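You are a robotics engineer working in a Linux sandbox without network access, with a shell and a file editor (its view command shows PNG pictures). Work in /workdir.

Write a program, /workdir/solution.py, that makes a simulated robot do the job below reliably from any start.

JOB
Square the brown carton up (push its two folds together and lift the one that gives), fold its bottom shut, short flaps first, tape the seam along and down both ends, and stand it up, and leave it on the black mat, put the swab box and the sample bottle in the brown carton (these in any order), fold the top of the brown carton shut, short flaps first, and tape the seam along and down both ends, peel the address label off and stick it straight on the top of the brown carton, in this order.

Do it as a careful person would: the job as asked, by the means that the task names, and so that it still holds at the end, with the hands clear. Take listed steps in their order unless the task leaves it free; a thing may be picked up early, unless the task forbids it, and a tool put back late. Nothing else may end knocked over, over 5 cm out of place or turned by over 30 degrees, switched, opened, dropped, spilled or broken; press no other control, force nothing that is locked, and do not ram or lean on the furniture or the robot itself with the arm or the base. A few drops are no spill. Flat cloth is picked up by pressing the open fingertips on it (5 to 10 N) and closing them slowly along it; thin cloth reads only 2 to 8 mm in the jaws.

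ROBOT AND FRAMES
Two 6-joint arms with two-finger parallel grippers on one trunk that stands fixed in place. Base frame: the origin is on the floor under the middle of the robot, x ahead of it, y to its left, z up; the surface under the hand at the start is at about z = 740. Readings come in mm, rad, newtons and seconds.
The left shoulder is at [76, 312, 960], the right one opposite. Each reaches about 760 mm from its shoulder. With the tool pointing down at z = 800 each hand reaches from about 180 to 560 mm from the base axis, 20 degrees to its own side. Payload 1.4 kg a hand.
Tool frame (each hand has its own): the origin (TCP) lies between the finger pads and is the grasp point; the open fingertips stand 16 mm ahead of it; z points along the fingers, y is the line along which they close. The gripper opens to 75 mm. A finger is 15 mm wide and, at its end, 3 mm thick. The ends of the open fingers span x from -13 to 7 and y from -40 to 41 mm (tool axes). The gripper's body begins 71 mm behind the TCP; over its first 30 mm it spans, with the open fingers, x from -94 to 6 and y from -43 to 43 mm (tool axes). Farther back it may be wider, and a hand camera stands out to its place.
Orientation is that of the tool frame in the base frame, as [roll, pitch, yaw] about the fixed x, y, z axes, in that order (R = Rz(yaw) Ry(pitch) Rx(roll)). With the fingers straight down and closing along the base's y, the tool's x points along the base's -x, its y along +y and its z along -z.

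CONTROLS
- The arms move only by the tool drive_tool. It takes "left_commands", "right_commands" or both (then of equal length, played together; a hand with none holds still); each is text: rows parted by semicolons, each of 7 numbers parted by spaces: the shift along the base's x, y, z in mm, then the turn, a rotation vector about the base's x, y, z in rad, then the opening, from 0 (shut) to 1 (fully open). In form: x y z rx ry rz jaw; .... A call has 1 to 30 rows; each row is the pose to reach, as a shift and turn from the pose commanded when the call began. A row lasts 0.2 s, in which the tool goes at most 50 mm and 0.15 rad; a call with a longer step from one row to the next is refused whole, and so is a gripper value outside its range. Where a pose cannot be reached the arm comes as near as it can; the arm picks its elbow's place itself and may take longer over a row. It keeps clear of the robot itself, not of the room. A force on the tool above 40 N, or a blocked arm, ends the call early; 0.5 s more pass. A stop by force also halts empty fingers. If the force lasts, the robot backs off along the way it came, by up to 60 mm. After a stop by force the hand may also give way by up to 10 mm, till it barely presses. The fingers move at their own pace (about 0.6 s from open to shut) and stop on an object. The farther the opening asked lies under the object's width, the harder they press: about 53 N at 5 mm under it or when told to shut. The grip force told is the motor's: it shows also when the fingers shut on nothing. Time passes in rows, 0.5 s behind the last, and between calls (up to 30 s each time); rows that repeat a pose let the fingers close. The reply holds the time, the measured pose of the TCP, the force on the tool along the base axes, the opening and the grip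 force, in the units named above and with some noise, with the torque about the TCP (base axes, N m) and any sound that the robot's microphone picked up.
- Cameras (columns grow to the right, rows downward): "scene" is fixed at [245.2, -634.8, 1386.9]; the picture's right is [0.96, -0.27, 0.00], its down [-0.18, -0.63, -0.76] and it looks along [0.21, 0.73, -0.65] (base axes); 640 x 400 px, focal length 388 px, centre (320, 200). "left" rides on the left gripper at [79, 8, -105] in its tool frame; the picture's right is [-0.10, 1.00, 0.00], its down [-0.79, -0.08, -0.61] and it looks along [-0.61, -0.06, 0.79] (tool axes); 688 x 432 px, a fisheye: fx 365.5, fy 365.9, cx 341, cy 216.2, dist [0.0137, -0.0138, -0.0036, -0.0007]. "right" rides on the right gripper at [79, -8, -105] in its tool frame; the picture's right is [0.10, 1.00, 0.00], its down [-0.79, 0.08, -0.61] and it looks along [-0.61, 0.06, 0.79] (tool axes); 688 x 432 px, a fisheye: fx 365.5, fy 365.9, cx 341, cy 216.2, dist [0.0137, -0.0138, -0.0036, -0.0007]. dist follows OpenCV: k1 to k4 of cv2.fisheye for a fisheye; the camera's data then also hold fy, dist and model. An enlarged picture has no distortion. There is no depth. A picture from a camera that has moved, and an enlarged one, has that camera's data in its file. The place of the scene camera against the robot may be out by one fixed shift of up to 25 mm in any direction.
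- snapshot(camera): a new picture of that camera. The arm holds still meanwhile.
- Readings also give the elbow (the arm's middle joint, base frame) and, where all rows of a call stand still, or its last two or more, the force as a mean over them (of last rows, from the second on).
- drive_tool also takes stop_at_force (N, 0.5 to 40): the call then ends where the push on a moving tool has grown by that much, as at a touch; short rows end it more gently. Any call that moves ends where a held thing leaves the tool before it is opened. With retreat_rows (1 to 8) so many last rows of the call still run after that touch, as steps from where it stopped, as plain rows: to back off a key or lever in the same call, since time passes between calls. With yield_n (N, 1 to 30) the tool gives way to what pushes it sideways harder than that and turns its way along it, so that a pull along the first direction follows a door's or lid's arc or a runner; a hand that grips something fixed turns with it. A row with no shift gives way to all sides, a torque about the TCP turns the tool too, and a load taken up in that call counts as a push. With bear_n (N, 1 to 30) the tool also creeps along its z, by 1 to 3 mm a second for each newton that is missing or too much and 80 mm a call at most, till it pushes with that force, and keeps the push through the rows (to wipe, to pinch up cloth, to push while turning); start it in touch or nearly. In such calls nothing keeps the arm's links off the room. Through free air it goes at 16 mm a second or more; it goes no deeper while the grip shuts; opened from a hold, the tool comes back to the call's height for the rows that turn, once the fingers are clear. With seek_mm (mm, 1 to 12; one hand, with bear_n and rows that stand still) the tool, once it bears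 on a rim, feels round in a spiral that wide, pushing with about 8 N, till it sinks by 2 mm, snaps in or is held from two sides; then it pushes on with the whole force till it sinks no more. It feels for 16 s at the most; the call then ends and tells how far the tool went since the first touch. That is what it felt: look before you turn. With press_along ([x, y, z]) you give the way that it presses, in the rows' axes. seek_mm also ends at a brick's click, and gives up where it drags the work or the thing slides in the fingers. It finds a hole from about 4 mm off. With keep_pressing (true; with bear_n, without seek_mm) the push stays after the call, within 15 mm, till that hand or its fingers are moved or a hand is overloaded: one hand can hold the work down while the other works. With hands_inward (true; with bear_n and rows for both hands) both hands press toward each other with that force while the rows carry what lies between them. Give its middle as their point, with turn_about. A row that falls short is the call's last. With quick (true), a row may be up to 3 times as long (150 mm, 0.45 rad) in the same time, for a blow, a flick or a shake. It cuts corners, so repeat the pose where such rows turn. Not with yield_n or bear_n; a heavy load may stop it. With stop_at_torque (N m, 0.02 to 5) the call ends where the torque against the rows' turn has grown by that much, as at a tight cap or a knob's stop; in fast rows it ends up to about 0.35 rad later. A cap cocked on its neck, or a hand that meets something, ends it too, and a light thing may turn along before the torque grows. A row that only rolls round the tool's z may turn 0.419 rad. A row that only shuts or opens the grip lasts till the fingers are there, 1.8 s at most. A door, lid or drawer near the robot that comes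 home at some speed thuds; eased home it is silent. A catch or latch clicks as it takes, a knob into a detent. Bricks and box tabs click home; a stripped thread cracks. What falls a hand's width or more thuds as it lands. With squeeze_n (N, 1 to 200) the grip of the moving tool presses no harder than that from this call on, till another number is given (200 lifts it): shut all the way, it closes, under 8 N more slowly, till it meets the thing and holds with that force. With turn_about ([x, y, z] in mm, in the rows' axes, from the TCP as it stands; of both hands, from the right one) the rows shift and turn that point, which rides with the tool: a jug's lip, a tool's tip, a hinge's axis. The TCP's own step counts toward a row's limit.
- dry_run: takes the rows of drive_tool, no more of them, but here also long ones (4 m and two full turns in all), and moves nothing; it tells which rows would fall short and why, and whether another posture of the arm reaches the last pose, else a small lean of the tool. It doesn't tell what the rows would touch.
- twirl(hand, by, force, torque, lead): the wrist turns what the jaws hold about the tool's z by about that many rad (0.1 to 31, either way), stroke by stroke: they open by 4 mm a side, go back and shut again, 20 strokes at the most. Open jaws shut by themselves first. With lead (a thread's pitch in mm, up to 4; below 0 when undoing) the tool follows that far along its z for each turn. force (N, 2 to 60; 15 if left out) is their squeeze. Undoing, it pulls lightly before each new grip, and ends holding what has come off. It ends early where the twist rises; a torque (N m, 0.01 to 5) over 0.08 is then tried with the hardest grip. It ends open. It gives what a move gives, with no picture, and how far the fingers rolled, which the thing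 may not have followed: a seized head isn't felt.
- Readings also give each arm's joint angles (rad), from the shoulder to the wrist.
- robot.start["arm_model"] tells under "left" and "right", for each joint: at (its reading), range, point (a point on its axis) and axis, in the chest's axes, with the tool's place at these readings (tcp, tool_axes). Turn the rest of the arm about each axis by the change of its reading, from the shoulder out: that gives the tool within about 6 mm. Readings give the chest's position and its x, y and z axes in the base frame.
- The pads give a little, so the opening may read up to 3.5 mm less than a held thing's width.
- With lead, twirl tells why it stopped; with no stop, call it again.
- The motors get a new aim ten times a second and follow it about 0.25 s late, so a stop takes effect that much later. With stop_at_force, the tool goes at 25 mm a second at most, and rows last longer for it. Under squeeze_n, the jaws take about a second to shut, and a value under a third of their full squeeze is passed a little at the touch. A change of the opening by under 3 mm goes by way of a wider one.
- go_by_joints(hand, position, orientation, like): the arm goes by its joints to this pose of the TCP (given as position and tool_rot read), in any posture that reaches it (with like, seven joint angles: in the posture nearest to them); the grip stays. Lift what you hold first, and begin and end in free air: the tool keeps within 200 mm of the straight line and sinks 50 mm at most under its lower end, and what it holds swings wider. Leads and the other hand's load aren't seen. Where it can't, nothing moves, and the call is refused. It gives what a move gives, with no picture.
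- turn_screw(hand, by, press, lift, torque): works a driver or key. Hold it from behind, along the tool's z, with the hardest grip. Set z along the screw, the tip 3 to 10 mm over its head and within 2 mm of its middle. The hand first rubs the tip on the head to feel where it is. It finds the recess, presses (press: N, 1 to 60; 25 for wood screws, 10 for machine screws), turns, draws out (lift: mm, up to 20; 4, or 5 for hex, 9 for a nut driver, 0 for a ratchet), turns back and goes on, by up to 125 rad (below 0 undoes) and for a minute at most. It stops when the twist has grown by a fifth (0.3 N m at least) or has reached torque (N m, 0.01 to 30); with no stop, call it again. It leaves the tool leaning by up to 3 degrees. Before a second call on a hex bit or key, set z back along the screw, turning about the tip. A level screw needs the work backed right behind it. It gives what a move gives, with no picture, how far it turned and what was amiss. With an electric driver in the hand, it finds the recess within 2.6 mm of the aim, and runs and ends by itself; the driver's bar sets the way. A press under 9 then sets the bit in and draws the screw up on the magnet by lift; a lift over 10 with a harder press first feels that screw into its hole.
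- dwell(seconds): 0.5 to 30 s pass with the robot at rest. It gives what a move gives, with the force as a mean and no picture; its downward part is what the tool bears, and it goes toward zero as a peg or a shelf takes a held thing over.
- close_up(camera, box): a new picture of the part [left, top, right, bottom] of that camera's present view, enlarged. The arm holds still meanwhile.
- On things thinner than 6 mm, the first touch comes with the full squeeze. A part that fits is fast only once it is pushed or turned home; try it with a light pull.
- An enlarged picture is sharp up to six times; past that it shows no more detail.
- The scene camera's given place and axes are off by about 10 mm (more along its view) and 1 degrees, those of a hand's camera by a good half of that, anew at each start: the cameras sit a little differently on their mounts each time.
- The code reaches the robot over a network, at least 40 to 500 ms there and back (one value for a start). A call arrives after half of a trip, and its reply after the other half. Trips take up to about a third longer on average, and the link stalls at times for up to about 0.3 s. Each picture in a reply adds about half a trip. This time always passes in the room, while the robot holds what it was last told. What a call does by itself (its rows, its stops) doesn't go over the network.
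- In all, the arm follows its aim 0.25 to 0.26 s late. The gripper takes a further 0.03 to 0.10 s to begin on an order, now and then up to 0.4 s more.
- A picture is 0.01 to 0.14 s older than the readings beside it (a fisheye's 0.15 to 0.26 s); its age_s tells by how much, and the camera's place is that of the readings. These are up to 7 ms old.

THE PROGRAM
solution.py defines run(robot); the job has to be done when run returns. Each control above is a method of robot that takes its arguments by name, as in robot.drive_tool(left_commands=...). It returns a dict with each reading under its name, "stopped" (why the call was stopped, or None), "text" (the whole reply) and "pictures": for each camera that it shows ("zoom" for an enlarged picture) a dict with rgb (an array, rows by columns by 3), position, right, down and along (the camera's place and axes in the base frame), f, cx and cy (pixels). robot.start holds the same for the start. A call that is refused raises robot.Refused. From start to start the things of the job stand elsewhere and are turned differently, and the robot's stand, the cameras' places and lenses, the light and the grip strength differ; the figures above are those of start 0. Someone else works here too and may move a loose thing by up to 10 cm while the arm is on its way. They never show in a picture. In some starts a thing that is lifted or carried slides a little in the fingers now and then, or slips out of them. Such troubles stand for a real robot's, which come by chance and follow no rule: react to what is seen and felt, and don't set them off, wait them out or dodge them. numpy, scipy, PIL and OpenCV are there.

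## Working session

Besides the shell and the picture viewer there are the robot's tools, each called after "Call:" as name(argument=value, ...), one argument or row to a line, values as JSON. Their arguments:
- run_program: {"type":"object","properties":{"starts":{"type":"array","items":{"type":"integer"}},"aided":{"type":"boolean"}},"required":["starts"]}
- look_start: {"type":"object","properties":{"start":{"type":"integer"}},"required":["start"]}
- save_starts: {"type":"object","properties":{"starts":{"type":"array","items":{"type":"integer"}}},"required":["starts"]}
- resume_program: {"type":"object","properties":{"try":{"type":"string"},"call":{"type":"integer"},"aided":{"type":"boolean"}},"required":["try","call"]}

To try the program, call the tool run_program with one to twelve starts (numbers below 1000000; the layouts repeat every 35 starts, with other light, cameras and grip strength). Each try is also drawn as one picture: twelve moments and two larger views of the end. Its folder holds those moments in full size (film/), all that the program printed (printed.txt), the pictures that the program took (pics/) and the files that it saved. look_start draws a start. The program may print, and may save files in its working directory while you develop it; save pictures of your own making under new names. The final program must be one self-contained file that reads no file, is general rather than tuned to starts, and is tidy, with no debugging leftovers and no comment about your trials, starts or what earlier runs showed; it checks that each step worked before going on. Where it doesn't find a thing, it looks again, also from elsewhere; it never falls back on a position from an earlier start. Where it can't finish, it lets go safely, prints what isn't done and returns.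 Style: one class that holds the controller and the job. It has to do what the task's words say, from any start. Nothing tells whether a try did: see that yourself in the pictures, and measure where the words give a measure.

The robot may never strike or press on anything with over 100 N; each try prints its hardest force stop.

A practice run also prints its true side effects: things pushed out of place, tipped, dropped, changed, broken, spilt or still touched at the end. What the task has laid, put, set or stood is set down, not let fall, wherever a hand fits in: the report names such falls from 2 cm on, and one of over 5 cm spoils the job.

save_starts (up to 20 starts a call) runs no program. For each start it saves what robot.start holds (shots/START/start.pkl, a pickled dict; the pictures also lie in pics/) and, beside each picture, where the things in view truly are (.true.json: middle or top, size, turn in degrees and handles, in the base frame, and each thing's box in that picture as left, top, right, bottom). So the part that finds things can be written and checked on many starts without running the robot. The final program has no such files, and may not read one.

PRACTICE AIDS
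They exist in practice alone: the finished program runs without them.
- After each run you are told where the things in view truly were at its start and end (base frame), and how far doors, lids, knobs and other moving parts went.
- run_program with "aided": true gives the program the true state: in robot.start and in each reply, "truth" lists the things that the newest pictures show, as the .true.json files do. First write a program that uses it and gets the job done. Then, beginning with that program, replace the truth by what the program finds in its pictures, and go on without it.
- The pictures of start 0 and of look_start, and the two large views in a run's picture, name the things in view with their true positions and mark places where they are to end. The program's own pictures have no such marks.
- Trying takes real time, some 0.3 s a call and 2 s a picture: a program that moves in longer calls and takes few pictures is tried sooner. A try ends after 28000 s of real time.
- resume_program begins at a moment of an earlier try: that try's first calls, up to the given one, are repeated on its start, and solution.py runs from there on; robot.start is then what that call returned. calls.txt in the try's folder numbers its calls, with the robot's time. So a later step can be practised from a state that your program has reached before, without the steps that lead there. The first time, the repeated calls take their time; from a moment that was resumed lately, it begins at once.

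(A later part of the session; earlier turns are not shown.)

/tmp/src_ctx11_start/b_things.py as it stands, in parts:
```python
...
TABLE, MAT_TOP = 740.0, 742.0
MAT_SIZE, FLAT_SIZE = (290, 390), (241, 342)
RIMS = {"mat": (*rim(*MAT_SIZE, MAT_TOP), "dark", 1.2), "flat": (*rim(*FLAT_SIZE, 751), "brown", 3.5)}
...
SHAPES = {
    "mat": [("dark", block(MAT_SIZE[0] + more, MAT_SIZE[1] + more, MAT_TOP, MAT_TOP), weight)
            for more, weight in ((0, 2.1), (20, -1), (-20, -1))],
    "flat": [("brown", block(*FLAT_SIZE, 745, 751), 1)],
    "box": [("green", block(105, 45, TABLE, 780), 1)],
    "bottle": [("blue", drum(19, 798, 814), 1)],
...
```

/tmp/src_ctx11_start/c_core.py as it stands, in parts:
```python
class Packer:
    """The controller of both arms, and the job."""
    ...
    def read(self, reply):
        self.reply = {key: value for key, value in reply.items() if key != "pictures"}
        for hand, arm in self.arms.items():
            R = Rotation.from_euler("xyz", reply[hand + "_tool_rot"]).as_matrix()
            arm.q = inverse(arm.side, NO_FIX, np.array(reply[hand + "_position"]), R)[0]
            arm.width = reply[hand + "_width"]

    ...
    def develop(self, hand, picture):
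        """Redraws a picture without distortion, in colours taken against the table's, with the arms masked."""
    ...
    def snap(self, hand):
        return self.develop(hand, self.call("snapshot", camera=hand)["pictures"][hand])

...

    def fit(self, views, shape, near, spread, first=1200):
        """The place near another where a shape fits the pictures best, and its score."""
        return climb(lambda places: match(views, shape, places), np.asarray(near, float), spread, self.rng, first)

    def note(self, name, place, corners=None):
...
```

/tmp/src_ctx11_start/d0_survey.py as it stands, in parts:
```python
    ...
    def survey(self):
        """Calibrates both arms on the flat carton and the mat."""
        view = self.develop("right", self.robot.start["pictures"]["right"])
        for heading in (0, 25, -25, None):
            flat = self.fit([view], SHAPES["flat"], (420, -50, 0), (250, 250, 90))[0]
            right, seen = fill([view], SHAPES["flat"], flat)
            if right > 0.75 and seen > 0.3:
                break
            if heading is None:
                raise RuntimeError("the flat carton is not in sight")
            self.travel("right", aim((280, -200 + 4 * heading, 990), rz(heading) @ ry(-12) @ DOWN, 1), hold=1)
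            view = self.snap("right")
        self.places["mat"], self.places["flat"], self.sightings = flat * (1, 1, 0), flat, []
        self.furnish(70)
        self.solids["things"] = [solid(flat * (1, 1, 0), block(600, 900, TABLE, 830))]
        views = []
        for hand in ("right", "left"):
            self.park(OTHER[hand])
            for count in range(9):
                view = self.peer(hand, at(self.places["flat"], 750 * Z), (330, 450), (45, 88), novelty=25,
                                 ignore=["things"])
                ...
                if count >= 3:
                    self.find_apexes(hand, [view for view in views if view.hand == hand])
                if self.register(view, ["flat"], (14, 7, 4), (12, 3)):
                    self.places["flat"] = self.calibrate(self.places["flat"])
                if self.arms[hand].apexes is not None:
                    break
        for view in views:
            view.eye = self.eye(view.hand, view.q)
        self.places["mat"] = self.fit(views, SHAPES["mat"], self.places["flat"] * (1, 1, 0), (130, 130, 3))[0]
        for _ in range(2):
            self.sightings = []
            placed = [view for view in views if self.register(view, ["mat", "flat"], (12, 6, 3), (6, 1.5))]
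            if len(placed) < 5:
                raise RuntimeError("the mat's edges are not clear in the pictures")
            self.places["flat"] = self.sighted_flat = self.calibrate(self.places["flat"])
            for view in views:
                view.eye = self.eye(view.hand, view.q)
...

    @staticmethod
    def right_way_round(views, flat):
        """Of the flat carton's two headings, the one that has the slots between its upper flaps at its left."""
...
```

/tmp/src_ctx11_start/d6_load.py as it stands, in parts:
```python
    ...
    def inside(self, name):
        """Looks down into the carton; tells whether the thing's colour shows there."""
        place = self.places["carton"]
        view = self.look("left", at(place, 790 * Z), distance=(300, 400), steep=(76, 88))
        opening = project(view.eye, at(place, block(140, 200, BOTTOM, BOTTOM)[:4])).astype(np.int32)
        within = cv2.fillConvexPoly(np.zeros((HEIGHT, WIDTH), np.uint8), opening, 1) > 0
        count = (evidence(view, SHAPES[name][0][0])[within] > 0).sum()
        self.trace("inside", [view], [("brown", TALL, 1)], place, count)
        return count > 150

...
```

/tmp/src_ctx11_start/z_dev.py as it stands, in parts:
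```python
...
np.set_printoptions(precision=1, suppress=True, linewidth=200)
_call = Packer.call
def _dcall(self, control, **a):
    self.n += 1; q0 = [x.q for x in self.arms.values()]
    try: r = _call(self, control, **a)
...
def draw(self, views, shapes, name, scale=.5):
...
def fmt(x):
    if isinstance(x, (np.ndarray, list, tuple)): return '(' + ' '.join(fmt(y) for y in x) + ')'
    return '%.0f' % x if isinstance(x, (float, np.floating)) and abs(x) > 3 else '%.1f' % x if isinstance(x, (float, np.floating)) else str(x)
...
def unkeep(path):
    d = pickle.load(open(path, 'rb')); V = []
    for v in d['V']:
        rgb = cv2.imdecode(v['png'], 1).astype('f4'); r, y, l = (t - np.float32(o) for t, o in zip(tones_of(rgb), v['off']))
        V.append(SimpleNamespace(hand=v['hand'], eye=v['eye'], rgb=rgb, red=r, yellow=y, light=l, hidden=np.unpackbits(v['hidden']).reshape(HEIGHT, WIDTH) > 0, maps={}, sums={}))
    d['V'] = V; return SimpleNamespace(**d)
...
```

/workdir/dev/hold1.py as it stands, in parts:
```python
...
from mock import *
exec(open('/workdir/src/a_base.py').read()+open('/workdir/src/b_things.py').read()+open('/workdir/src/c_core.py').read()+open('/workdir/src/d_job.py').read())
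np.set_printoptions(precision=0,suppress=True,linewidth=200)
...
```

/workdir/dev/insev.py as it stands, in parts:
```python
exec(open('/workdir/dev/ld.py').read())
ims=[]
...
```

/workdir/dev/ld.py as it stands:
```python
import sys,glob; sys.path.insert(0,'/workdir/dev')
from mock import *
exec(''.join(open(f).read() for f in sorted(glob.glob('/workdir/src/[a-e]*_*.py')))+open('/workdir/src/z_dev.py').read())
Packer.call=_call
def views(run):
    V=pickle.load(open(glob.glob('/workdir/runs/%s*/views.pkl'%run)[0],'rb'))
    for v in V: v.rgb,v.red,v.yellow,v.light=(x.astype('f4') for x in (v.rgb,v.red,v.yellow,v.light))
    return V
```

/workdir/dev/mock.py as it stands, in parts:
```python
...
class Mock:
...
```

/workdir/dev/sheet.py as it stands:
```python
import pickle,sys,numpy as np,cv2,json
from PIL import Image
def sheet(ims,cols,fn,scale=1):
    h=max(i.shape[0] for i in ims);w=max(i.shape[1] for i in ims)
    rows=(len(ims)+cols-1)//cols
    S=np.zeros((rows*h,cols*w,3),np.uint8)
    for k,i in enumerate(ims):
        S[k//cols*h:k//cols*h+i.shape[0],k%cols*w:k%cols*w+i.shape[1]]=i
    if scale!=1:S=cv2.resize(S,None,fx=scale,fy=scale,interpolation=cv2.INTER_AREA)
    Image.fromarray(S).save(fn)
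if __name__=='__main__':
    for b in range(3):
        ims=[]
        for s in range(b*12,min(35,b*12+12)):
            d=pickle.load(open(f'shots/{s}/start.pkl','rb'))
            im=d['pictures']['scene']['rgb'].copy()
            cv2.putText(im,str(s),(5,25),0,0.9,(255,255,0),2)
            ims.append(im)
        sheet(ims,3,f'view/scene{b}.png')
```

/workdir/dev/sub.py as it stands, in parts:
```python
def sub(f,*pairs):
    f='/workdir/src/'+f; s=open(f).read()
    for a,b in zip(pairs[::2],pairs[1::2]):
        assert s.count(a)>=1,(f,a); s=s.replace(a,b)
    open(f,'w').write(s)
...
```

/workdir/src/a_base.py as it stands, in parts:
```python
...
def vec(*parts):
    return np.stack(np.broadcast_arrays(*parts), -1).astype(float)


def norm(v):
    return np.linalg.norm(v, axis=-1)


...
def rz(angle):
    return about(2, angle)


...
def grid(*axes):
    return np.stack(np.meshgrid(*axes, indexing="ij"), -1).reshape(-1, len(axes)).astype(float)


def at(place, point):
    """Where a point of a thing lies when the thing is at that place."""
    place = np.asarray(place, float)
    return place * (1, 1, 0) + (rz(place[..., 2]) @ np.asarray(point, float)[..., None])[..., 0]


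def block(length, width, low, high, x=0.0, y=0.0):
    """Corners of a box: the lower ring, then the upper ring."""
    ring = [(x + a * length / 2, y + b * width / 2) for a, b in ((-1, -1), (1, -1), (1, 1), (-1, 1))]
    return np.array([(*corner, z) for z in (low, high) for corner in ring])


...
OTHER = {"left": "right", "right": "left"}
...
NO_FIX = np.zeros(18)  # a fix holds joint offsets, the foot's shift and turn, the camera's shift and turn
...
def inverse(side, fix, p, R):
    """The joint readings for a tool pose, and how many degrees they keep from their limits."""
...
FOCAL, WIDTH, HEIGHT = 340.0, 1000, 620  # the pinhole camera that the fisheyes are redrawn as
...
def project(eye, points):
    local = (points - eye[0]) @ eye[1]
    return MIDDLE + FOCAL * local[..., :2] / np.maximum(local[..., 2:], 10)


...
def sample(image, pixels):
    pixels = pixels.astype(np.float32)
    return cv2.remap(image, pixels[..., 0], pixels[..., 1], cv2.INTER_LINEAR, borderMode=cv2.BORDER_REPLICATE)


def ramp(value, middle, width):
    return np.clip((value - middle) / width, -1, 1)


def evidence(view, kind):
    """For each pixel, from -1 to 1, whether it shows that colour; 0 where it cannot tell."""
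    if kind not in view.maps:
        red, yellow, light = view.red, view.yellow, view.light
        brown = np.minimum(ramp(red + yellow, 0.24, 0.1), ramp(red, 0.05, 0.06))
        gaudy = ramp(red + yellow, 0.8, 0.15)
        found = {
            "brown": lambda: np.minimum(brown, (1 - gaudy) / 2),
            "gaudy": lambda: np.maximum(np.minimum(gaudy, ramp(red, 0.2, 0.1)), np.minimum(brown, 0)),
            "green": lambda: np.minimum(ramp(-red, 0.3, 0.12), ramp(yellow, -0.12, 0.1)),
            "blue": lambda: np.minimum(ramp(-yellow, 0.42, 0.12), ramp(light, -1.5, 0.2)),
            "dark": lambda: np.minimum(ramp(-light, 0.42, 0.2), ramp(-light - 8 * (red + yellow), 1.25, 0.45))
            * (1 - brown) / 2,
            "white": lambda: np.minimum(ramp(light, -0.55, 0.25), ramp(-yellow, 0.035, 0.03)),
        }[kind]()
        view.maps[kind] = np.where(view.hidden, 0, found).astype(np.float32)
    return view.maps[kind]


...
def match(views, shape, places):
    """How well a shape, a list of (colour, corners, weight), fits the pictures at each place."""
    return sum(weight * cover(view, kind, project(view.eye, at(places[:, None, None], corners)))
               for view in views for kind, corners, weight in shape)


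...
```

View /workdir/view/a.png

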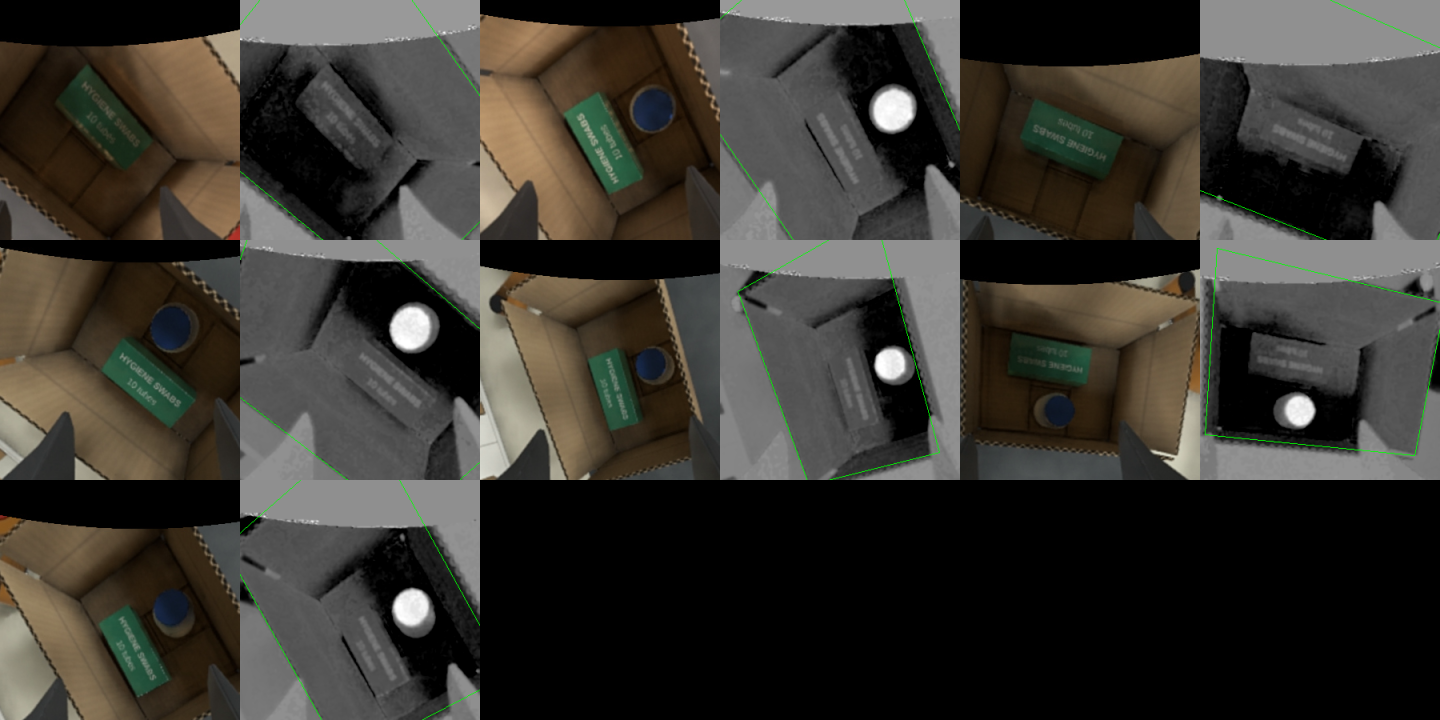

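```bash
cd /workdir && python3 - <<'EOF'
exec(open('/workdir/dev/sub.py').read())
sub('a_base.py','''            "blue": lambda: np.minimum(ramp(-yellow, 0.42, 0.12), ramp(light, -1.5, 0.2)),
''','''            "blue": lambda: np.minimum(ramp(-yellow, 0.42, 0.12), ramp(light, -1.5, 0.2)),
            "shaded blue": lambda: ramp(-yellow, 0.36, 0.12),
''')
sub('d6_load.py','evidence(view, SHAPES[name][0][0])[within]','evidence(view, "green" if name == "box" else "shaded blue")[within]')
EOF
sed -n '/DONE 7/,/give_up\|Not done/p' runs/082_start5/log.txt | cut -c1-260 | head -50; sed -n '/DONE 7/,/DONE 9/p' runs/082_start0/log.txt | cut -c1-260 | head -60; grep -E '^mat' runs/082_start[05]/log.txt
```

```text
DONE 7 stand the carton up call 292 time 651.0
293 plan (180 0.0 -18) 0.3
295 locate box (492 226 73) (-0.6 -0.2 -0.0) 0.9 0.9 C=[526 -29 794] y-84 t90 BB=90 FB=90 LB=91 LW=89 RB~90
297 locate box (492 228 74) (0.2 2.5 0.5) 0.9 1.0 C=[526 -29 794] y-84 t90 BB=90 FB=90 LB=91 LW=89 RB~90
299 grip box 50 l(494 217 761) F(2 -1 0) r(229 -331 979) F(0 -1 0) C=[526 -29 794] y-84 t90 BB=90 FB=90 LB=91 LW=89 RB=90
301 plan (180 0.0 -19) -0.2
303 locate box (495 225 73) (3 -2.8 -0.4) 0.9 1.0 C=[526 -29 794] y-84 t90 BB=90 FB=90 LB=91 LW=89 RB~90
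305 locate box (495 228 74) (-0.4 2.4 0.5) 0.9 1.0 C=[526 -29 794] y-84 t90 BB=90 FB=90 LB=91 LW=89 RB~90
310 grip box 50 l(500 216 761) F(1 0 1) r(229 -331 979) F(0 0 0) C=[526 -29 794] y-84 t90 BB=90 FB=90 LB=91 LW=89 RB=90
312 plan (180 0.0 -20) -0.9
314 locate box (499 225 73) (4 -2.5 -1.0) 0.9 0.9 C=[526 -29 794] y-84 t90 BB=90 FB=90 LB=91 LW=89 RB~90
316 locate box (498 228 74) (-0.8 2.3 0.6) 0.9 0.9 C=[526 -29 794] y-84 t90 BB=90 FB=90 LB=91 LW=89 RB~90
321 grip box 51 l(501 216 760) F(-5 1 5) r(229 -331 979) F(-1 0 0) C=[526 -29 794] y-84 t90 BB=90 FB=90 LB=91 LW=89 RB=90
323 plan (0.0 6 21) -1.8
326 locate box (503 227 73) (5 -0.3 -0.8) 0.9 0.9 C=[526 -29 794] y-84 t90 BB=90 FB=90 LB=91 LW=89 RB~90
328 locate box (502 225 72) (-1.7 -1.9 -0.4) 0.9 0.9 C=[526 -29 794] y-84 t90 BB=90 FB=90 LB=91 LW=89 RB~90
   [329] stopped in row 3 (left hand): the force on the tool passed its limit at 58 N (the readings are from after the stop); the commanded pose is now the measured one (-4 26 118 8 2.3 -77) (-10 -21 118 74 -0.4 0.5) (-4 28 114 13 2.1 -79) (-10 -21 118 74 -0.4
TROUBLE drive<move<_dmove<reach<pick<pick_item<stow RuntimeError('a move was cut short: stopped in row 3 (left hand): the force on the tool passed its limit at 58 N (the readings are from after the stop
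334 plan (0.0 7 20) -2.1
336 locate box (502 225 72) (0.5 -0.5 0.1) 0.9 0.9 C=[526 -29 794] y-84 t90 BB=90 FB=90 LB=91 LW=89 RB~90
338 locate box (502 226 72) (-0.1 0.7 -0.1) 0.9 0.9 C=[526 -29 794] y-84 t90 BB=90 FB=90 LB=91 LW=89 RB~90
   [339] stopped in row 5 (left hand): the force on the tool passed its limit at 46 N (the readings are from after the stop); the commanded pose is now the measured one (-5 26 118 8 4 -77) (-10 -22 118 74 -0.3 0.5) (-4 35 108 19 2.0 -75) (-10 -22 118 74 -0.3 0
TROUBLE drive<move<_dmove<reach<pick<pick_item<stow RuntimeError('a move was cut short: stopped in row 5 (left hand): the force on the tool passed its limit at 46 N (the readings are from after the stop
344 plan (0.0 8 20) -2.2
346 locate box (501 224 72) (-1.4 -1.5 -0.1) 0.9 0.8 C=[526 -29 794] y-84 t90 BB=90 FB=90 LB=91 LW=89 RB~90
348 locate box (500 225 72) (-0.5 0.4 0.2) 0.9 0.9 C=[526 -29 794] y-84 t90 BB=90 FB=90 LB=91 LW=89 RB~90
   [349] stopped in row 5 (left hand): the force on the tool passed its limit at 47 N (the readings are from after the stop); the commanded pose is now the measured one (-5 25 118 8 4 -77) (-10 -22 118 74 -0.2 0.0) (-5 34 109 18 3 -76) (-10 -22 118 74 -0.2 0.0
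TROUBLE drive<move<_dmove<reach<pick<pick_item<stow RuntimeError('a move was cut short: stopped in row 5 (left hand): the force on the tool passed its limit at 47 N (the readings are from after the stop
354 plan (180 0.0 -20) -1.5
356 locate box (501 225 73) (1.2 0.5 0.2) 0.9 0.9 C=[526 -29 794] y-84 t90 BB=90 FB=90 LB=91 LW=89 RB~90
358 locate box (500 225 73) (-0.8 0.2 0.4) 0.9 1.0 C=[526 -29 794] y-84 t90 BB=90 FB=90 LB=91 LW=89 RB~90
363 grip box 51 l(501 214 758) F(-8 1 7) r(227 -331 980) F(0 0 -1) C=[526 -29 794] y-84 t90 BB=90 FB=90 LB=91 LW=89 RB=90
365 plan (0.0 5 21) -1.7
368 locate box (511 222 74) (11 -2.7 1.1) 0.9 0.9 C=[526 -29 794] y-84 t90 BB=90 FB=90 LB=91 LW=89 RB~90
370 locate box (509 220 74) (-2.1 -2.6 -0.0) 0.9 0.8 C=[526 -29 794] y-84 t90 BB=90 FB=90 LB=91 LW=89 RB~90
   [371] stopped in row 4 (left hand): the force on the tool passed its limit at 40 N (the readings are from after the stop); the commanded pose is now the measured one (-4 27 117 7 2.4 -78) (-10 -22 118 74 -0.2 0.0) (-4 30 112 9 0.5 -79) (-10 -22 118 74 -0.2 
TROUBLE drive<move<_dmove<reach<pick<pick_item<stow RuntimeError('a move was cut short: stopped in row 4 (left hand): the force on the tool passed its limit at 40 N (the readings are from after the stop
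378 locate gun (474 -296 59) (-1.6 2.4 1.8) 0.9 0.8 C=[526 -29 794] y-84 t90 BB=90 FB=90 LB~91 LW~89 RB~90
380 locate gun (473 -297 60) (-1.1 -0.8 0.3) 0.8 0.8 C=[526 -29 794] y-84 t90 BB=90 FB=90 LB~91 LW~89 RB~90
383 grip gun 22 l(225 328 980) F(0 -1 -2) r(451 -371 749) F(2 0 0) C=[526 -29 794] y-84 t90 BB=90 FB=90 LB~91 LW~89 RB~90
390 put gun (486 -336 14) l(225 328 980) F(0 0 0) r(414 -371 818) F(2 0 -1) C=[526 -29 794] y-84 t90 BB=90 FB=90 LB~91 LW~89 RB~90
391 locate gun (487 -332 16) (1.4 4 1.8) 0.9 0.9 C=[526 -29 794] y-84 t90 BB=90 FB~90 LB~91 LW~89 RB=90
Not done: put the swab box in; put the sample bottle in; slide the carton back; fold the short top flaps; fold and tape the long top flaps; leave the carton on the mat; put the tape gun back; stick the label on
DONE 7 stand the carton up call 247 time 501.7
248 plan (0.0 8 8) 6
250 locate box (462 253 30) (-5 2.9 0.8) 0.9 0.7 C=[524 -37 794] y-91 t90 BB=90 FB=90 LB=90 LW=87 RB~90
255 locate box (467 259 30) (4 6 0.0) 0.9 1.0 C=[524 -37 794] y-91 t90 BB=90 FB=90 LB=90 LW=87 RB~90
   [256] stopped in row 3 (left hand): the force on the tool passed its limit at 40 N (the readings are from after the stop); the commanded pose is now the measured one (-4 31 103 32 -4 -35) (-10 -22 118 74 0.2 0.1) (-4 33 102 35 -4 -36) (-10 -22 118 74 0.2 0.
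TROUBLE drive<move<_dmove<reach<pick<pick_item<stow RuntimeError('a move was cut short: stopped in row 3 (left hand): the force on the tool passed its limit at 40 N (the readings are from after the stop
261 plan (0.0 19 -0.6) 10
263 locate box (464 255 30) (-2.7 -4 0.3) 0.9 0.8 C=[524 -37 794] y-91 t90 BB=90 FB=90 LB=90 LW=87 RB~90
265 locate box (465 256 30) (0.7 0.8 0.1) 0.9 0.9 C=[524 -37 794] y-91 t90 BB=90 FB=90 LB=90 LW=87 RB~90
267 grip box 44 l(477 263 758) F(0 0 0) r(248 -323 981) F(-1 0 0) C=[524 -37 794] y-91 t90 BB=90 FB=90 LB=90 LW=87 RB~90
268 plan (426 248 -44) 25
274 put box (426 248 -44) l(417 252 824) F(3 -1 -1) r(248 -323 981) F(0 0 1) C=[524 -37 794] y-91 t90 BB=90 FB=90 LB=90 LW=87 RB~90
274 plan (0.0 0.0 0.0) 16
276 locate box (424 249 -44) (-2.0 1.6 -0.1) 0.9 0.8 C=[524 -37 794] y-91 t90 BB=90 FB=90 LB=90 LW=87 RB~90
278 locate box (425 250 -43) (0.5 0.5 0.3) 0.9 0.9 C=[524 -37 794] y-91 t90 BB=90 FB=90 LB=90 LW=87 RB~90
280 grip box 44 l(431 242 760) F(2 0 0) r(248 -323 981) F(-1 0 0) C=[524 -37 794] y-91 t90 BB=90 FB=90 LB=90 LW=87 RB~90
281 plan (17 32) 25
284 stow l(468 -41 968) F(-4 5 -2) r(248 -323 981) F(1 0 1) C=[524 -37 794] y-91 t90 BB=90 FB=90 LB~90 LW=87 RB=90
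285 stow l(475 -39 871) F(3 -4 0) r(248 -323 981) F(0 0 0) C=[524 -37 794] y-91 t90 BB=90 FB=90 LB~90 LW=87 RB=90
286 stow l(481 -40 811) F(-3 2 -1) r(248 -323 981) F(0 0 0) C=[524 -37 794] y-91 t90 BB=90 FB=90 LB=90 LW=87 RB=90
287 down (0.5 -0.7 -1.4) l(480 -39 774) F(3 -4 8) r(248 -323 981) F(0 1 -1) C=[524 -37 794] y-91 t90 BB=90 FB=90 LB=90 LW=87 RB=89
290 out l(468 -41 967) F(-1 3 -1) r(248 -323 981) F(0 0 0) C=[524 -37 794] y-91 t90 BB=90 FB=90 LB~89 LW=87 RB=89
292 inside (454 -42 0.6) 5158 C=[524 -37 794] y-91 t90 BB=90 FB~90 LB=89 LW=87 RB=89
DONE 8 put the swab box in call 292 time 575.1
292 plan (-19 10 0.0) 50
294 locate bottle (324 217 1.0) (0.9 2.2 0.0) 0.9 1.0 C=[524 -37 794] y-91 t90 BB=90 FB~90 LB=89 LW=87 RB~89
297 locate bottle (324 217 1.0) (0.5 0.2 0.0) 0.9 1.0 C=[524 -37 794] y-91 t90 BB=90 FB=90 LB=89 LW=87 RB~89
300 grip bottle 43 l(326 216 796) F(1 -1 6) r(248 -324 981) F(0 1 0) C=[524 -37 794] y-91 t90 BB=90 FB=90 LB=89 LW=87 RB~89
   [301] stopped in row 3 (left hand): the held thing left the tool; the commanded pose is now the measured one (-20 13 130 25 -1.2 -2.7) (-10 -22 118 74 0.3 -0.4) (-20 11 129 28 -0.9 -2.8) (-10 -22 118 74 0.3 -0.4)
TROUBLE drive<move<_dmove<pick<pick_item<stow RuntimeError('a move was cut short: stopped in row 3 (left hand): the held thing left the tool; the commanded pose is now the measured one')
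309 put bottle (324 217 1.0) l(316 219 863) F(0 0 -4) r(248 -325 981) F(0 0 1) C=[524 -37 794] y-91 t90 BB=90 FB=90 LB=89 LW=87 RB~89
312 plan (-18 10 0.0) 50
314 locate bottle (324 217 1.0) (-0.7 -0.0 0.0) 0.9 1.0 C=[524 -37 794] y-91 t90 BB=90 FB~90 LB=89 LW=87 RB~89
316 locate bottle (324 215 1.0) (0.4 -1.8 0.0) 0.9 1.0 C=[524 -37 794] y-91 t90 BB=90 FB=90 LB=89 LW=87 RB~89
318 grip bottle 40 l(325 215 797) F(-1 0 9) r(248 -322 981) F(1 -1 0) C=[524 -37 794] y-91 t90 BB=90 FB=90 LB=89 LW=87 RB~89
319 plan (10 31) 25
322 stow l(441 -42 989) F(-6 6 -5) r(248 -322 981) F(0 0 1) C=[524 -37 794] y-91 t90 L (590 252 815) y-86 t0 (814 816)
323 stow l(432 -41 901) F(-2 2 -3) r(248 -322 981) F(0 0 0) C=[524 -37 794] y-91 t90 L (590 252 815) y-86 t0 (814 816)
325 stow l(420 -41 852) F(-4 4 -2) r(248 -322 981) F(1 -1 0) C=[524 -37 794] y-91 t90 L (590 252 815) y-86 t0 (814 816)
326 down (0.1 -0.3 -0.9) l(420 -42 805) F(1 0 0) r(248 -322 981) F(0 0 0) C=[524 -37 794] y-91 t90 L (590 252 815) y-86 t0 (814 816)
329 out l(441 -43 988) F(0 0 -1) r(248 -322 981) F(0 -1 1) C=[524 -37 794] y-91 t90 BB=90 FB~90 LB=89 LW=87 RB=89
331 inside (454 -42 0.6) 405 C=[524 -37 794] y-91 t90 BB=90 FB=90 LB=89 LW=87 RB~89
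DONE 9 put the sample bottle in call 331 time 636.3
runs/082_start0/log.txt:mat(8 15 1.0) flat(2.8 -3 1.9) apex (-7 -5 8 -7) (-27 2.6 -10 5) gun(9 3 3) box(-0.2 1.1 0.2) bottle(-2.4 -2.1 0.0) label(0.0 2.1 2.3)
runs/082_start5/log.txt:mat(-1.9 2.8 0.6) flat(2.0 -4 1.3) apex (-4 -5 11 -7) (4 1.3 8 1.8) gun(1.1 0.4 0.7) box(5 -1.4 -0.2) bottle(5 -0.8 -0.0) label(3 -1.5 0.7)
```

```bash
cd /workdir && cat runs/082_start1/log.txt | cut -c1-200; ls runs/082_start1 runs/082_start1/pics | tr '\n' ' '; head -30 runs/082_start1/calls.txt | cut -c1-120; cat dev/lay.py dev/mock.py | cut -c1-220; cat dev/mont.py
```

```text
TROUBLE peer<look<survey RuntimeError('the left camera finds no free view')
TROUBLE travel<park<put_away RuntimeError('the left hand finds no free way')
TROUBLE travel<park<put_away RuntimeError('the left hand finds no free way')
TROUBLE travel<park<put_away RuntimeError('the left hand finds no free way')
TROUBLE survey RuntimeError("the mat's edges are not clear in the pictures")
TROUBLE survey RuntimeError("the mat's edges are not clear in the pictures")
TROUBLE survey RuntimeError("the mat's edges are not clear in the pictures")
Not done: survey the table; bring the contents near; square the carton up; lay the tape gun ready; stand the carton on end; fold the short bottom flaps; fold and tape the long bottom flaps; stand the 
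END calls 65 cpu 9 time 124.8 troubles 7
runs/082_start1: calls.txt film film.png log.txt pics printed.txt solution.py  runs/082_start1/pics: 000_left.json 000_left.png 000_right.json 000_right.png 000_scene.json 000_scene.png 003_right.json 003_right.png 006_right.json 006_right.png 010_right.json 010_right.png 012_right.json 012_right.png 017_left.json 017_left.png 020_left.json 020_left.png 022_left.json 022_left.png 025_left.json 025_left.png 041_right.json 041_right.png 045_left.json 045_left.png 053_right.json 053_right.png 058_left.json 058_left.png 066_right.json 066_right.png 072_left.json 072_left.png 1 3.0 s drive_tool
2 4.2 s drive_tool
3 4.3 s snapshot
4 7.1 s drive_tool
5 7.2 s snapshot
6 12.4 s drive_tool
7 13.6 s drive_tool
8 13.7 s snapshot
9 16.5 s drive_tool
10 16.6 s snapshot
11 21.4 s drive_tool
12 22.8 s drive_tool
13 25.6 s drive_tool
14 25.7 s snapshot
15 27.7 s drive_tool
16 27.8 s snapshot
17 30.0 s drive_tool
18 30.1 s snapshot
19 33.0 s drive_tool
20 33.1 s snapshot
21 38.5 s drive_tool
22 40.3 s drive_tool
23 43.4 s drive_tool
24 44.2 s drive_tool
25 46.0 s drive_tool
26 49.0 s drive_tool
27 49.8 s drive_tool
28 51.6 s drive_tool
29 54.8 s drive_tool
30 57.9 s drive_tool
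from ld import *
import json
def truth(n):
    T={}
    for f in sorted(glob.glob('/workdir/shots/%d/pics/*.true.json'%n)):
        j=json.load(open(f))
        for t in (j if isinstance(j,list) else j.get('things',[])): T[t['name']]=t
    return T
def lay(n):
    T=truth(n); P=Packer(Mock(n)); P.trace=lambda *a:None; P.n=0; P.T={}
    M=T.get('black mat'); P.places['mat']=vec(*M['top'][:2],0); P.furnish()
    for k,tn,dy in (('gun','red tape gun',0),('box','swab box',0),('bottle','sample bottle',0),('label','address label',90)):
        t=T.get(tn)
        if t: P.note(k,vec(*t['centre'][:2],wrap(t['yaw']+dy) if k!='bottle' else 0))
        elif k=='gun': P.note(k,P.places['mat']+(29,-310,5))
    t=T.get('brown carton') or dict(centre=[M['top'][0]-5,M['top'][1]+70,0],yaw=-90); P.places['flat']=vec(*(np.array(t['centre'])+rz(t['yaw'])@vec(70,0,0))[:2],wrap(t['yaw']+90))
    P.homes={"gun":P.places["gun"]}; return P
if __name__=='__main__':
    for n in range(35):
        try: P=lay(n)
        except Exception as e: print(n,repr(e)); continue
        m=P.places['mat']; print(n,fmt(m[:2]),*[k[:3]+fmt(P.places[k]) for k in('flat','gun','box','bottle','label') if k in P.places])
"""kinematic stand-in for the robot: perfect moves, start picture for every snapshot"""
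import sys,pickle; sys.path.insert(0,'/workdir')
import numpy as np
from scipy.spatial.transform import Rotation as Rot
class Mock:
    def __init__(s,n):
        s.start=pickle.load(open('/workdir/shots/%d/start.pkl'%n,'rb')); s.r=dict(s.start); s.t=0
    def drive_tool(s,**k):
        for h in('left','right'):
            if h+'_commands' in k:
                rows=np.array([[float(x) for x in r.split()] for r in k[h+'_commands'].split(';')]); assert len(rows)<=30
                a=np.vstack([np.zeros(7),rows]); assert np.linalg.norm(np.diff(a[:,:3],axis=0),axis=1).max()<=50
                R=Rot.from_rotvec(a[:,3:6]); assert (R[1:]*R[:-1].inv()).magnitude().max()<=.15
                s.r[h+'_position']=list(np.array(s.r[h+'_position'])+rows[-1,:3])
                s.r[h+'_tool_rot']=list((R[-1]*Rot.from_euler('xyz',s.r[h+'_tool_rot'])).as_euler('xyz')); s.r[h+'_width']=75*rows[-1,6]; n=len(rows)
        s.t+=n*.2+.7; s.r['time']=s.t; s.r['text']=''; return dict(s.r)
    def snapshot(s,camera): return dict(s.r,text='')
    def dwell(s,seconds): return dict(s.r,text='')
import sys,numpy as np,cv2
sys.path.insert(0,'/workdir/dev')
from sheet import sheet
from PIL import Image
# usage: mont.py out cols scale files...
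out,cols,scale=sys.argv[1],int(sys.argv[2]),float(sys.argv[3])
ims=[]
for f in sys.argv[4:]:
    im=np.array(Image.open(f).convert('RGB'))
    cv2.putText(im,f.split('/')[-1][:-4],(5,20),0,0.6,(255,255,0),2)
    ims.append(im)
sheet(ims,cols,'/workdir/view/'+out+'.png',scale)
```

```bash
cd /workdir && python3 dev/mont.py a 4 0.55 runs/082_start1/pics/000_right.png runs/082_start1/pics/0[0-4][1-9]_*.png runs/082_start1/pics/0[12]0_*.png runs/082_start1/pics/000_scene.png; python3 dev/lay.py | sed -n 2p
```

```text
1 (435 -50) fla(370 -75 0.0) gun(464 -360 5) box(481 223 -66) bot(388 245 0.0) lab(606 228 -6)
```

View /workdir/view/a.png

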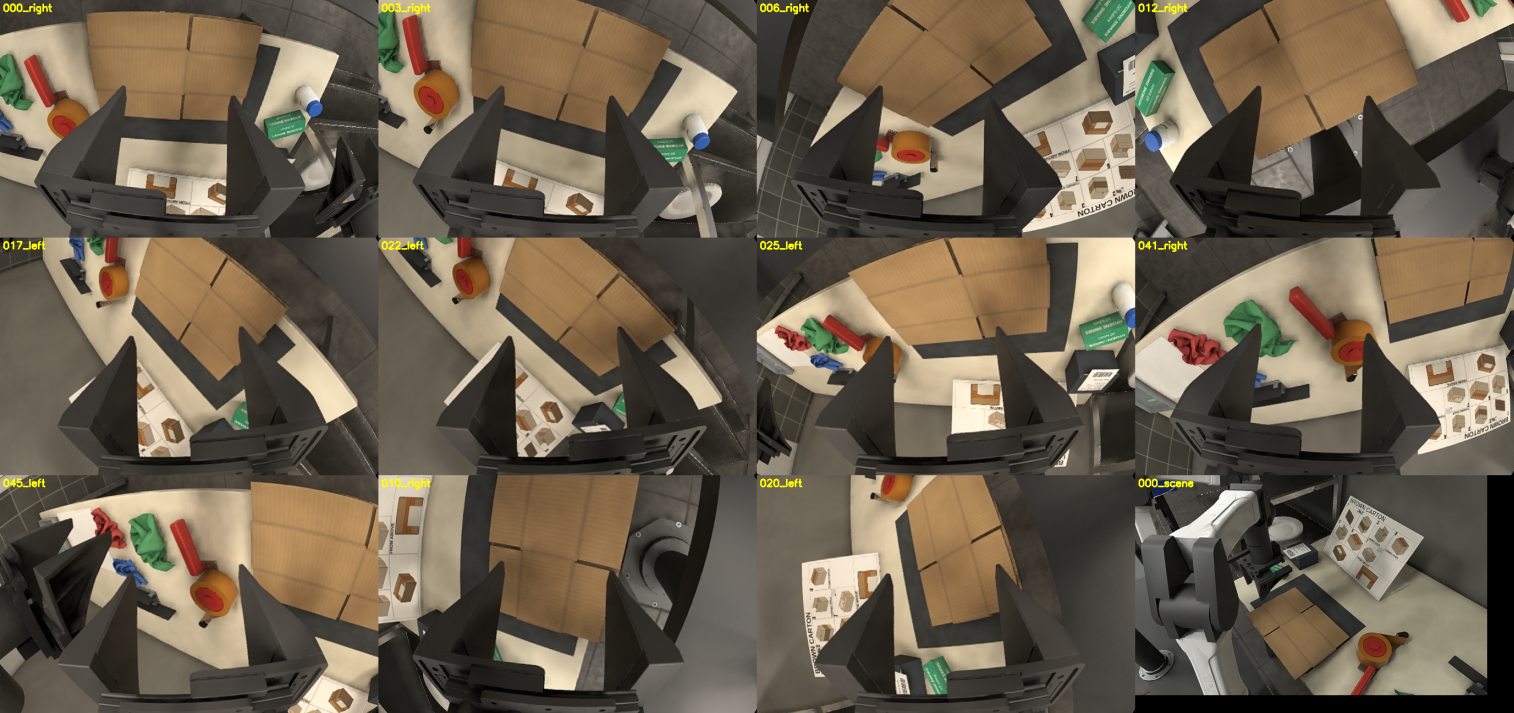

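```bash
cd /workdir && cat runs/082_start1/pics/003_right.json | cut -c1-600; cat > dev/replay.py <<'EOF'
"""replays a run's survey pictures offline"""
exec(open('/workdir/dev/ld.py').read())
import json
from PIL import Image
def pic(f):
    j=json.load(open(f[:-4]+'.json')); j={k:(np.array(v) if isinstance(v,list) else v) for k,v in j.items()}; j['rgb']=np.array(Image.open(f).convert('RGB')); return j
def replay(run,n):
    D=glob.glob('/workdir/runs/%s*'%run)[0]; M=Mock(n); P=Packer(M); P.n=0; P.T={}; P.trace=lambda *a:None
    fs=[f for f in sorted(glob.glob(D+'/pics/*.png')) if '/000_' not in f]
    def peer(hand,*a,**k):
        f=fs.pop(0); assert hand in f,(hand,f); p=pic(f); arm=P.arms[hand]
        ax=Rotation.from_matrix(np.c_[p['right'],p['down'],p['along']]).as_matrix(); R=ax@arm.mount[1].T
        arm.q=arm.goal=inverse(arm.side,NO_FIX,p['position']-R@arm.mount[0],R)[0]; arm.width=75
        o=P.arms[OTHER[hand]]; o.q=o.goal=vec(10*o.side,-22,118,74,0,0)
        return P.develop(hand,p)
    P.peer=peer; P.park=lambda h:None
    return P
EOF
cat > /tmp/t.py <<'EOF'
exec(open('/workdir/dev/replay.py').read())
P=replay('082_start1',1); V=[]
_r=P.register; _c=P.calibrate; _f=P.fit
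def reg(v,*a,**k):
    r=_r(v,*a,**k); print('reg',v.hand,a[0],r); 
    if not any(v is u for u in V): V.append(v)
    return r
def cal(f):
    r=_c(f); print('cal',r,P.places['mat'],P.arms['left'].fix[:6],P.arms['right'].fix[:6]); return r
def fit(*a,**k):
    r=_f(*a,**k); print('fit',a[1][0][0],r); return r
P.register,P.calibrate,P.fit=reg,cal,fit
try: P.survey()
except Exception as e: print(repr(e))
draw(P,V,[(n,P.places[n]) for n in('mat','flat')],'/workdir/view/a')
EOF
python3 /tmp/t.py; python3 -c "
import cv2; cv2.imwrite('/workdir/view/a.png',cv2.imread('/workdir/view/a.jpg'))"
```

```text
{"position": [213.9, -84.0, 1081.1], "right": [-0.2879, 0.9511, -0.1121], "down": [0.7381, 0.2949, 0.6069], "along": [0.6102, 0.0921, -0.7869], "f": 365.5, "cx": 341.0, "cy": 216.2, "fy": 365.9, "dist": [0.0137, -0.0138, -0.0036, -0.0007], "model": "fisheye", "age_s": 0.23}
fit brown (array([358.3, -92.2,   1. ]), np.float32(52032.453))
reg right ['flat'] True
cal [372.1 -86.1   1.3] [358.3 -92.2   0. ] [0. 0. 0. 0. 0. 0.] [ 0.  -0.2 -0.4 -1.  -0.1  0.1]
reg right ['flat'] True
cal [366.4 -80.1   1.8] [358.3 -92.2   0. ] [0. 0. 0. 0. 0. 0.] [ 0.  -0.5 -0.1 -0.4  0.2 -0.3]
reg right ['flat'] True
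cal [370.1 -75.5   0.6] [358.3 -92.2   0. ] [0. 0. 0. 0. 0. 0.] [ 0.  -0.2 -0.7 -0.7  0.5  0.4]
reg right ['flat'] True
cal [370.1 -71.5  -0.1] [358.3 -92.2   0. ] [0. 0. 0. 0. 0. 0.] [ 0.  -0.3 -0.8 -0.9  0.7  1. ]
reg left ['flat'] True
cal [367.7 -71.    1.2] [358.3 -92.2   0. ] [ 0.9  0.  -0.3  1.   0.4  0.1] [ 0.4 -0.7 -0.3 -1.   0.6  0.2]
reg left ['flat'] True
cal [366.6 -69.4   1.5] [358.3 -92.2   0. ] [ 0.9 -0.  -0.7  1.4  0.4 -0.3] [ 0.7 -0.7 -0.3 -1.   0.7  0.1]
reg left ['flat'] True
cal [367.1 -70.3   1.4] [358.3 -92.2   0. ] [ 0.9  0.4 -1.2  1.3  0.2 -0.2] [ 0.5 -0.7 -0.3 -1.   0.6  0.1]
reg left ['flat'] True
cal [370.4 -73.9   0.9] [358.3 -92.2   0. ] [ 0.4  0.8 -2.3  2.   0.2 -0.3] [-0.  -0.7 -0.3 -1.1  0.6 -0.1]
fit dark (array([429.4, -47.1,   0.5]), np.float32(42225.08))
reg right ['mat', 'flat'] True
reg right ['mat', 'flat'] True
reg right ['mat', 'flat'] True
reg right ['mat', 'flat'] True
reg left ['mat', 'flat'] True
reg left ['mat', 'flat'] True
reg left ['mat', 'flat'] True
reg left ['mat', 'flat'] True
cal [370.9 -76.1   0.7] [432.9 -48.1  -0.2] [ 0.3  0.6 -1.9  1.5  0.4 -0.2] [ 0.1 -0.6 -0.1 -1.   0.3  0.5]
reg right ['mat', 'flat'] True
reg right ['mat', 'flat'] True
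reg right ['mat', 'flat'] True
reg right ['mat', 'flat'] True
reg left ['mat', 'flat'] True
reg left ['mat', 'flat'] True
reg left ['mat', 'flat'] True
reg left ['mat', 'flat'] True
cal [372.2 -76.2   0.9] [435.3 -47.8   0. ] [ 0.3  0.5 -1.6  1.2  0.4 -0.3] [ 0.2 -0.6  0.1 -1.3  0.1  0.5]
AssertionError(('left', '/workdir/runs/082_start1/pics/041_right.png'))
```

```bash
cd /workdir && cat > /tmp/t.py <<'EOF'
exec(open('/workdir/dev/replay.py').read())
P=replay('082_start1',1); _f=P.fit; V=[]
def fit(*a,**k):
    if a[1] is SHAPES['mat']:
        V.extend(a[0])
        for i in range(12): print(_f(*a,**k),end=' ')
        print()
        g=grid(np.arange(230,500,5),np.arange(-200,60,5),[0]); s=match(a[0],a[1],g); 
        im=s.reshape(54,52); cv2.imwrite('/workdir/view/a.png',cv2.resize(((im-im.min())/np.ptp(im)*255).astype('u1'),None,fx=8,fy=8,interpolation=0))
        print(im.min(),im.max())
    return _f(*a,**k)
P.fit=fit
try: P.survey()
except Exception as e: print(repr(e))
EOF
python3 /tmp/t.py
```

```text
(array([429.4, -47.1,   0.5]), np.float32(42225.08)) (array([429.8, -47.5,  -0.6]), np.float32(43258.59)) (array([215. ,  16.5,   0.3]), np.float32(47002.0)) (array([213.5,  14.7,   0.5]), np.float32(48006.047)) (array([236.9,  51.4,   1.2]), np.float32(44723.043)) (array([429.6, -47.6,  -0.6]), np.float32(43234.2)) (array([239.7,  54.2,   2.6]), np.float32(49237.57)) (array([240.6,  54.6,   3.1]), np.float32(49946.887)) (array([429.8, -47.6,  -0.8]), np.float32(42942.336)) (array([239.6,  54.1,   1.9]), np.float32(47222.36)) (array([238.3,  52.7,   2.5]), np.float32(48894.223)) (array([220.4,  20.7,   4. ]), np.float32(57494.277)) 
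-22021.738 42433.445
AssertionError(('left', '/workdir/runs/082_start1/pics/041_right.png'))
```

View /workdir/view/a.png

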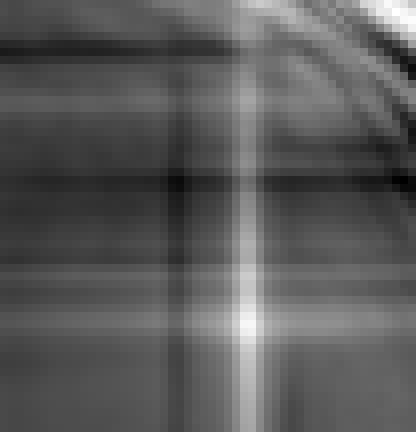

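```bash
cd /workdir && python3 - <<'EOF'
exec(open('/workdir/dev/sub.py').read())
sub('d0_survey.py','''        view = self.develop("right", self.robot.start["pictures"]["right"])
        for heading in (0, 25, -25, None):
''','''        for arm in self.arms.values():
            arm.fix, arm.apexes = NO_FIX, None
        self.solids = {}
        for heading in (0, 25, -25, None):
            view = self.snap("right")
''','''1), hold=1)
            view = self.snap("right")
''','''1), hold=1)
''','''self.fit(views, SHAPES["mat"], self.places["flat"] * (1, 1, 0), (130, 130, 3))[0]''','''self.find_mat(views, self.places["flat"] * (1, 1, 0))''',
'''    @staticmethod
    def right_way_round''','''    def find_mat(self, views, near):
        """The place where most of the mat's rim shows a step from dark to pale."""
        points, normals = RIMS["mat"][:2]

        def score(places):
            sides = [at(places[:, None], points + off * normals) for off in (-7, 7)]
            total = 0
            for view in views:
                inner, outer = (sample(evidence(view, "dark"), project(view.eye, side).clip(-1, WIDTH)) for side in sides)
                total = total + np.minimum(inner, -outer).clip(0).sum(1)
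            return total

        return climb(score, near, (130, 130, 3), self.rng, 2500)[0]

    @staticmethod
    def right_way_round''')
sub('b_things.py','''    "mat": [("dark", block(MAT_SIZE[0] + more, MAT_SIZE[1] + more, MAT_TOP, MAT_TOP), weight)
            for more, weight in ((0, 2.1), (20, -1), (-20, -1))],
''','')
sub('z_dev.py','''_call = Packer.call
''','''_call = Packer.call
SHAPES['mat'] = [('dark', block(*MAT_SIZE, MAT_TOP, MAT_TOP), 1)]
''')
sub('c_core.py','''    def fit(self, views, shape, near, spread, first=1200):
        """The place near another where a shape fits the pictures best, and its score."""
        return climb(lambda places: match(views, shape, places), np.asarray(near, float), spread, self.rng, first)
''','''    def fit(self, views, shape, near, spread, first=1200, doubt=0):
        """The place near another where a shape fits the pictures best, and its score, less so much doubt a mm."""
        return climb(lambda places: match(views, shape, places) / (1 + doubt * norm((places - near)[:, :2])),
                     np.asarray(near, float), spread, self.rng, first)
''')
EOF
cat > /tmp/t.py <<'EOF'
exec(open('/workdir/dev/replay.py').read())
P=replay('082_start1',1); _f=P.find_mat; P.snap=lambda h:P.develop(h,P.robot.start['pictures'][h])
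_c=climb
def climb(s,*a):
    r=_c(s,*a)
    if len(a)>3 and a[3]==2500:
        print(r,end=' ')
        g=grid(np.arange(230,500,5),np.arange(-200,60,5),[0]); im=s(g).reshape(54,52); cv2.imwrite('/workdir/view/a.png',cv2.resize(((im-im.min())/np.ptp(im)*255).astype('u1'),None,fx=6,fy=6,interpolation=0))
    return r
def fm(*a):
    t=time.time()
    for i in range(8): r=_f(*a)
    print(time.time()-t); return r
P.find_mat=fm
try: P.survey()
except Exception as e: print(repr(e))
EOF
python3 /tmp/t.py
cat > /tmp/t2.py <<'EOF'
exec(open('/workdir/dev/ld.py').read())
P=Packer(Mock(0))
for f in ('080_start3/k35','082_start0/k49','082_start0/k16','082_start5/k06'):
    d=unkeep(glob.glob('/workdir/runs/'+f+'*pkl')[0]); t,c=d.T['red tape gun']; T=vec(c[0],c[1],t['yaw']+d.mat[2])
    print(f,*[fmt((P.fit(d.V,SHAPES['gun'],T+(2,-2,1),(25,25,17),2000,k)[0]-T)@rz(T[2])) for k in (0,.001,.002,.004)])
EOF
python3 /tmp/t2.py
```

```text
(array([426.5, -45.1,  -0.3]), np.float32(372.57544)) (array([427.9, -45.2,  -0.9]), np.float32(377.52267)) (array([427.9, -45.3,  -0.9]), np.float32(377.56543)) (array([427.6, -45.5,  -1.1]), np.float32(376.8948)) (array([427.5, -45.6,  -1.1]), np.float32(376.6137)) (array([426.6, -47. ,  -1.7]), np.float32(373.15585)) (array([427.9, -45.3,  -0.9]), np.float32(377.58817)) (array([427.9, -45.3,  -0.9]), np.float32(377.6131)) 5.694567680358887
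AssertionError(('left', '/workdir/runs/082_start1/pics/041_right.png'))
080_start3/k35 (-16 1.5 1.9) (1.6 1.1 1.4) (2.4 1.2 1.4) (2.5 1.2 1.4)
082_start0/k49 (4 -6 -1.9) (3 -6 -1.9) (2.7 -6 -1.9) (1.1 -5 -1.6)
082_start0/k16 (5 -5 -0.7) (4 -5 -0.6) (4 -5 -0.6) (4 -5 -0.4)
082_start5/k06 (-2.5 1.2 1.1) (-0.3 1.0 1.0) (0.3 0.7 0.8) (1.0 -0.3 0.3)
```

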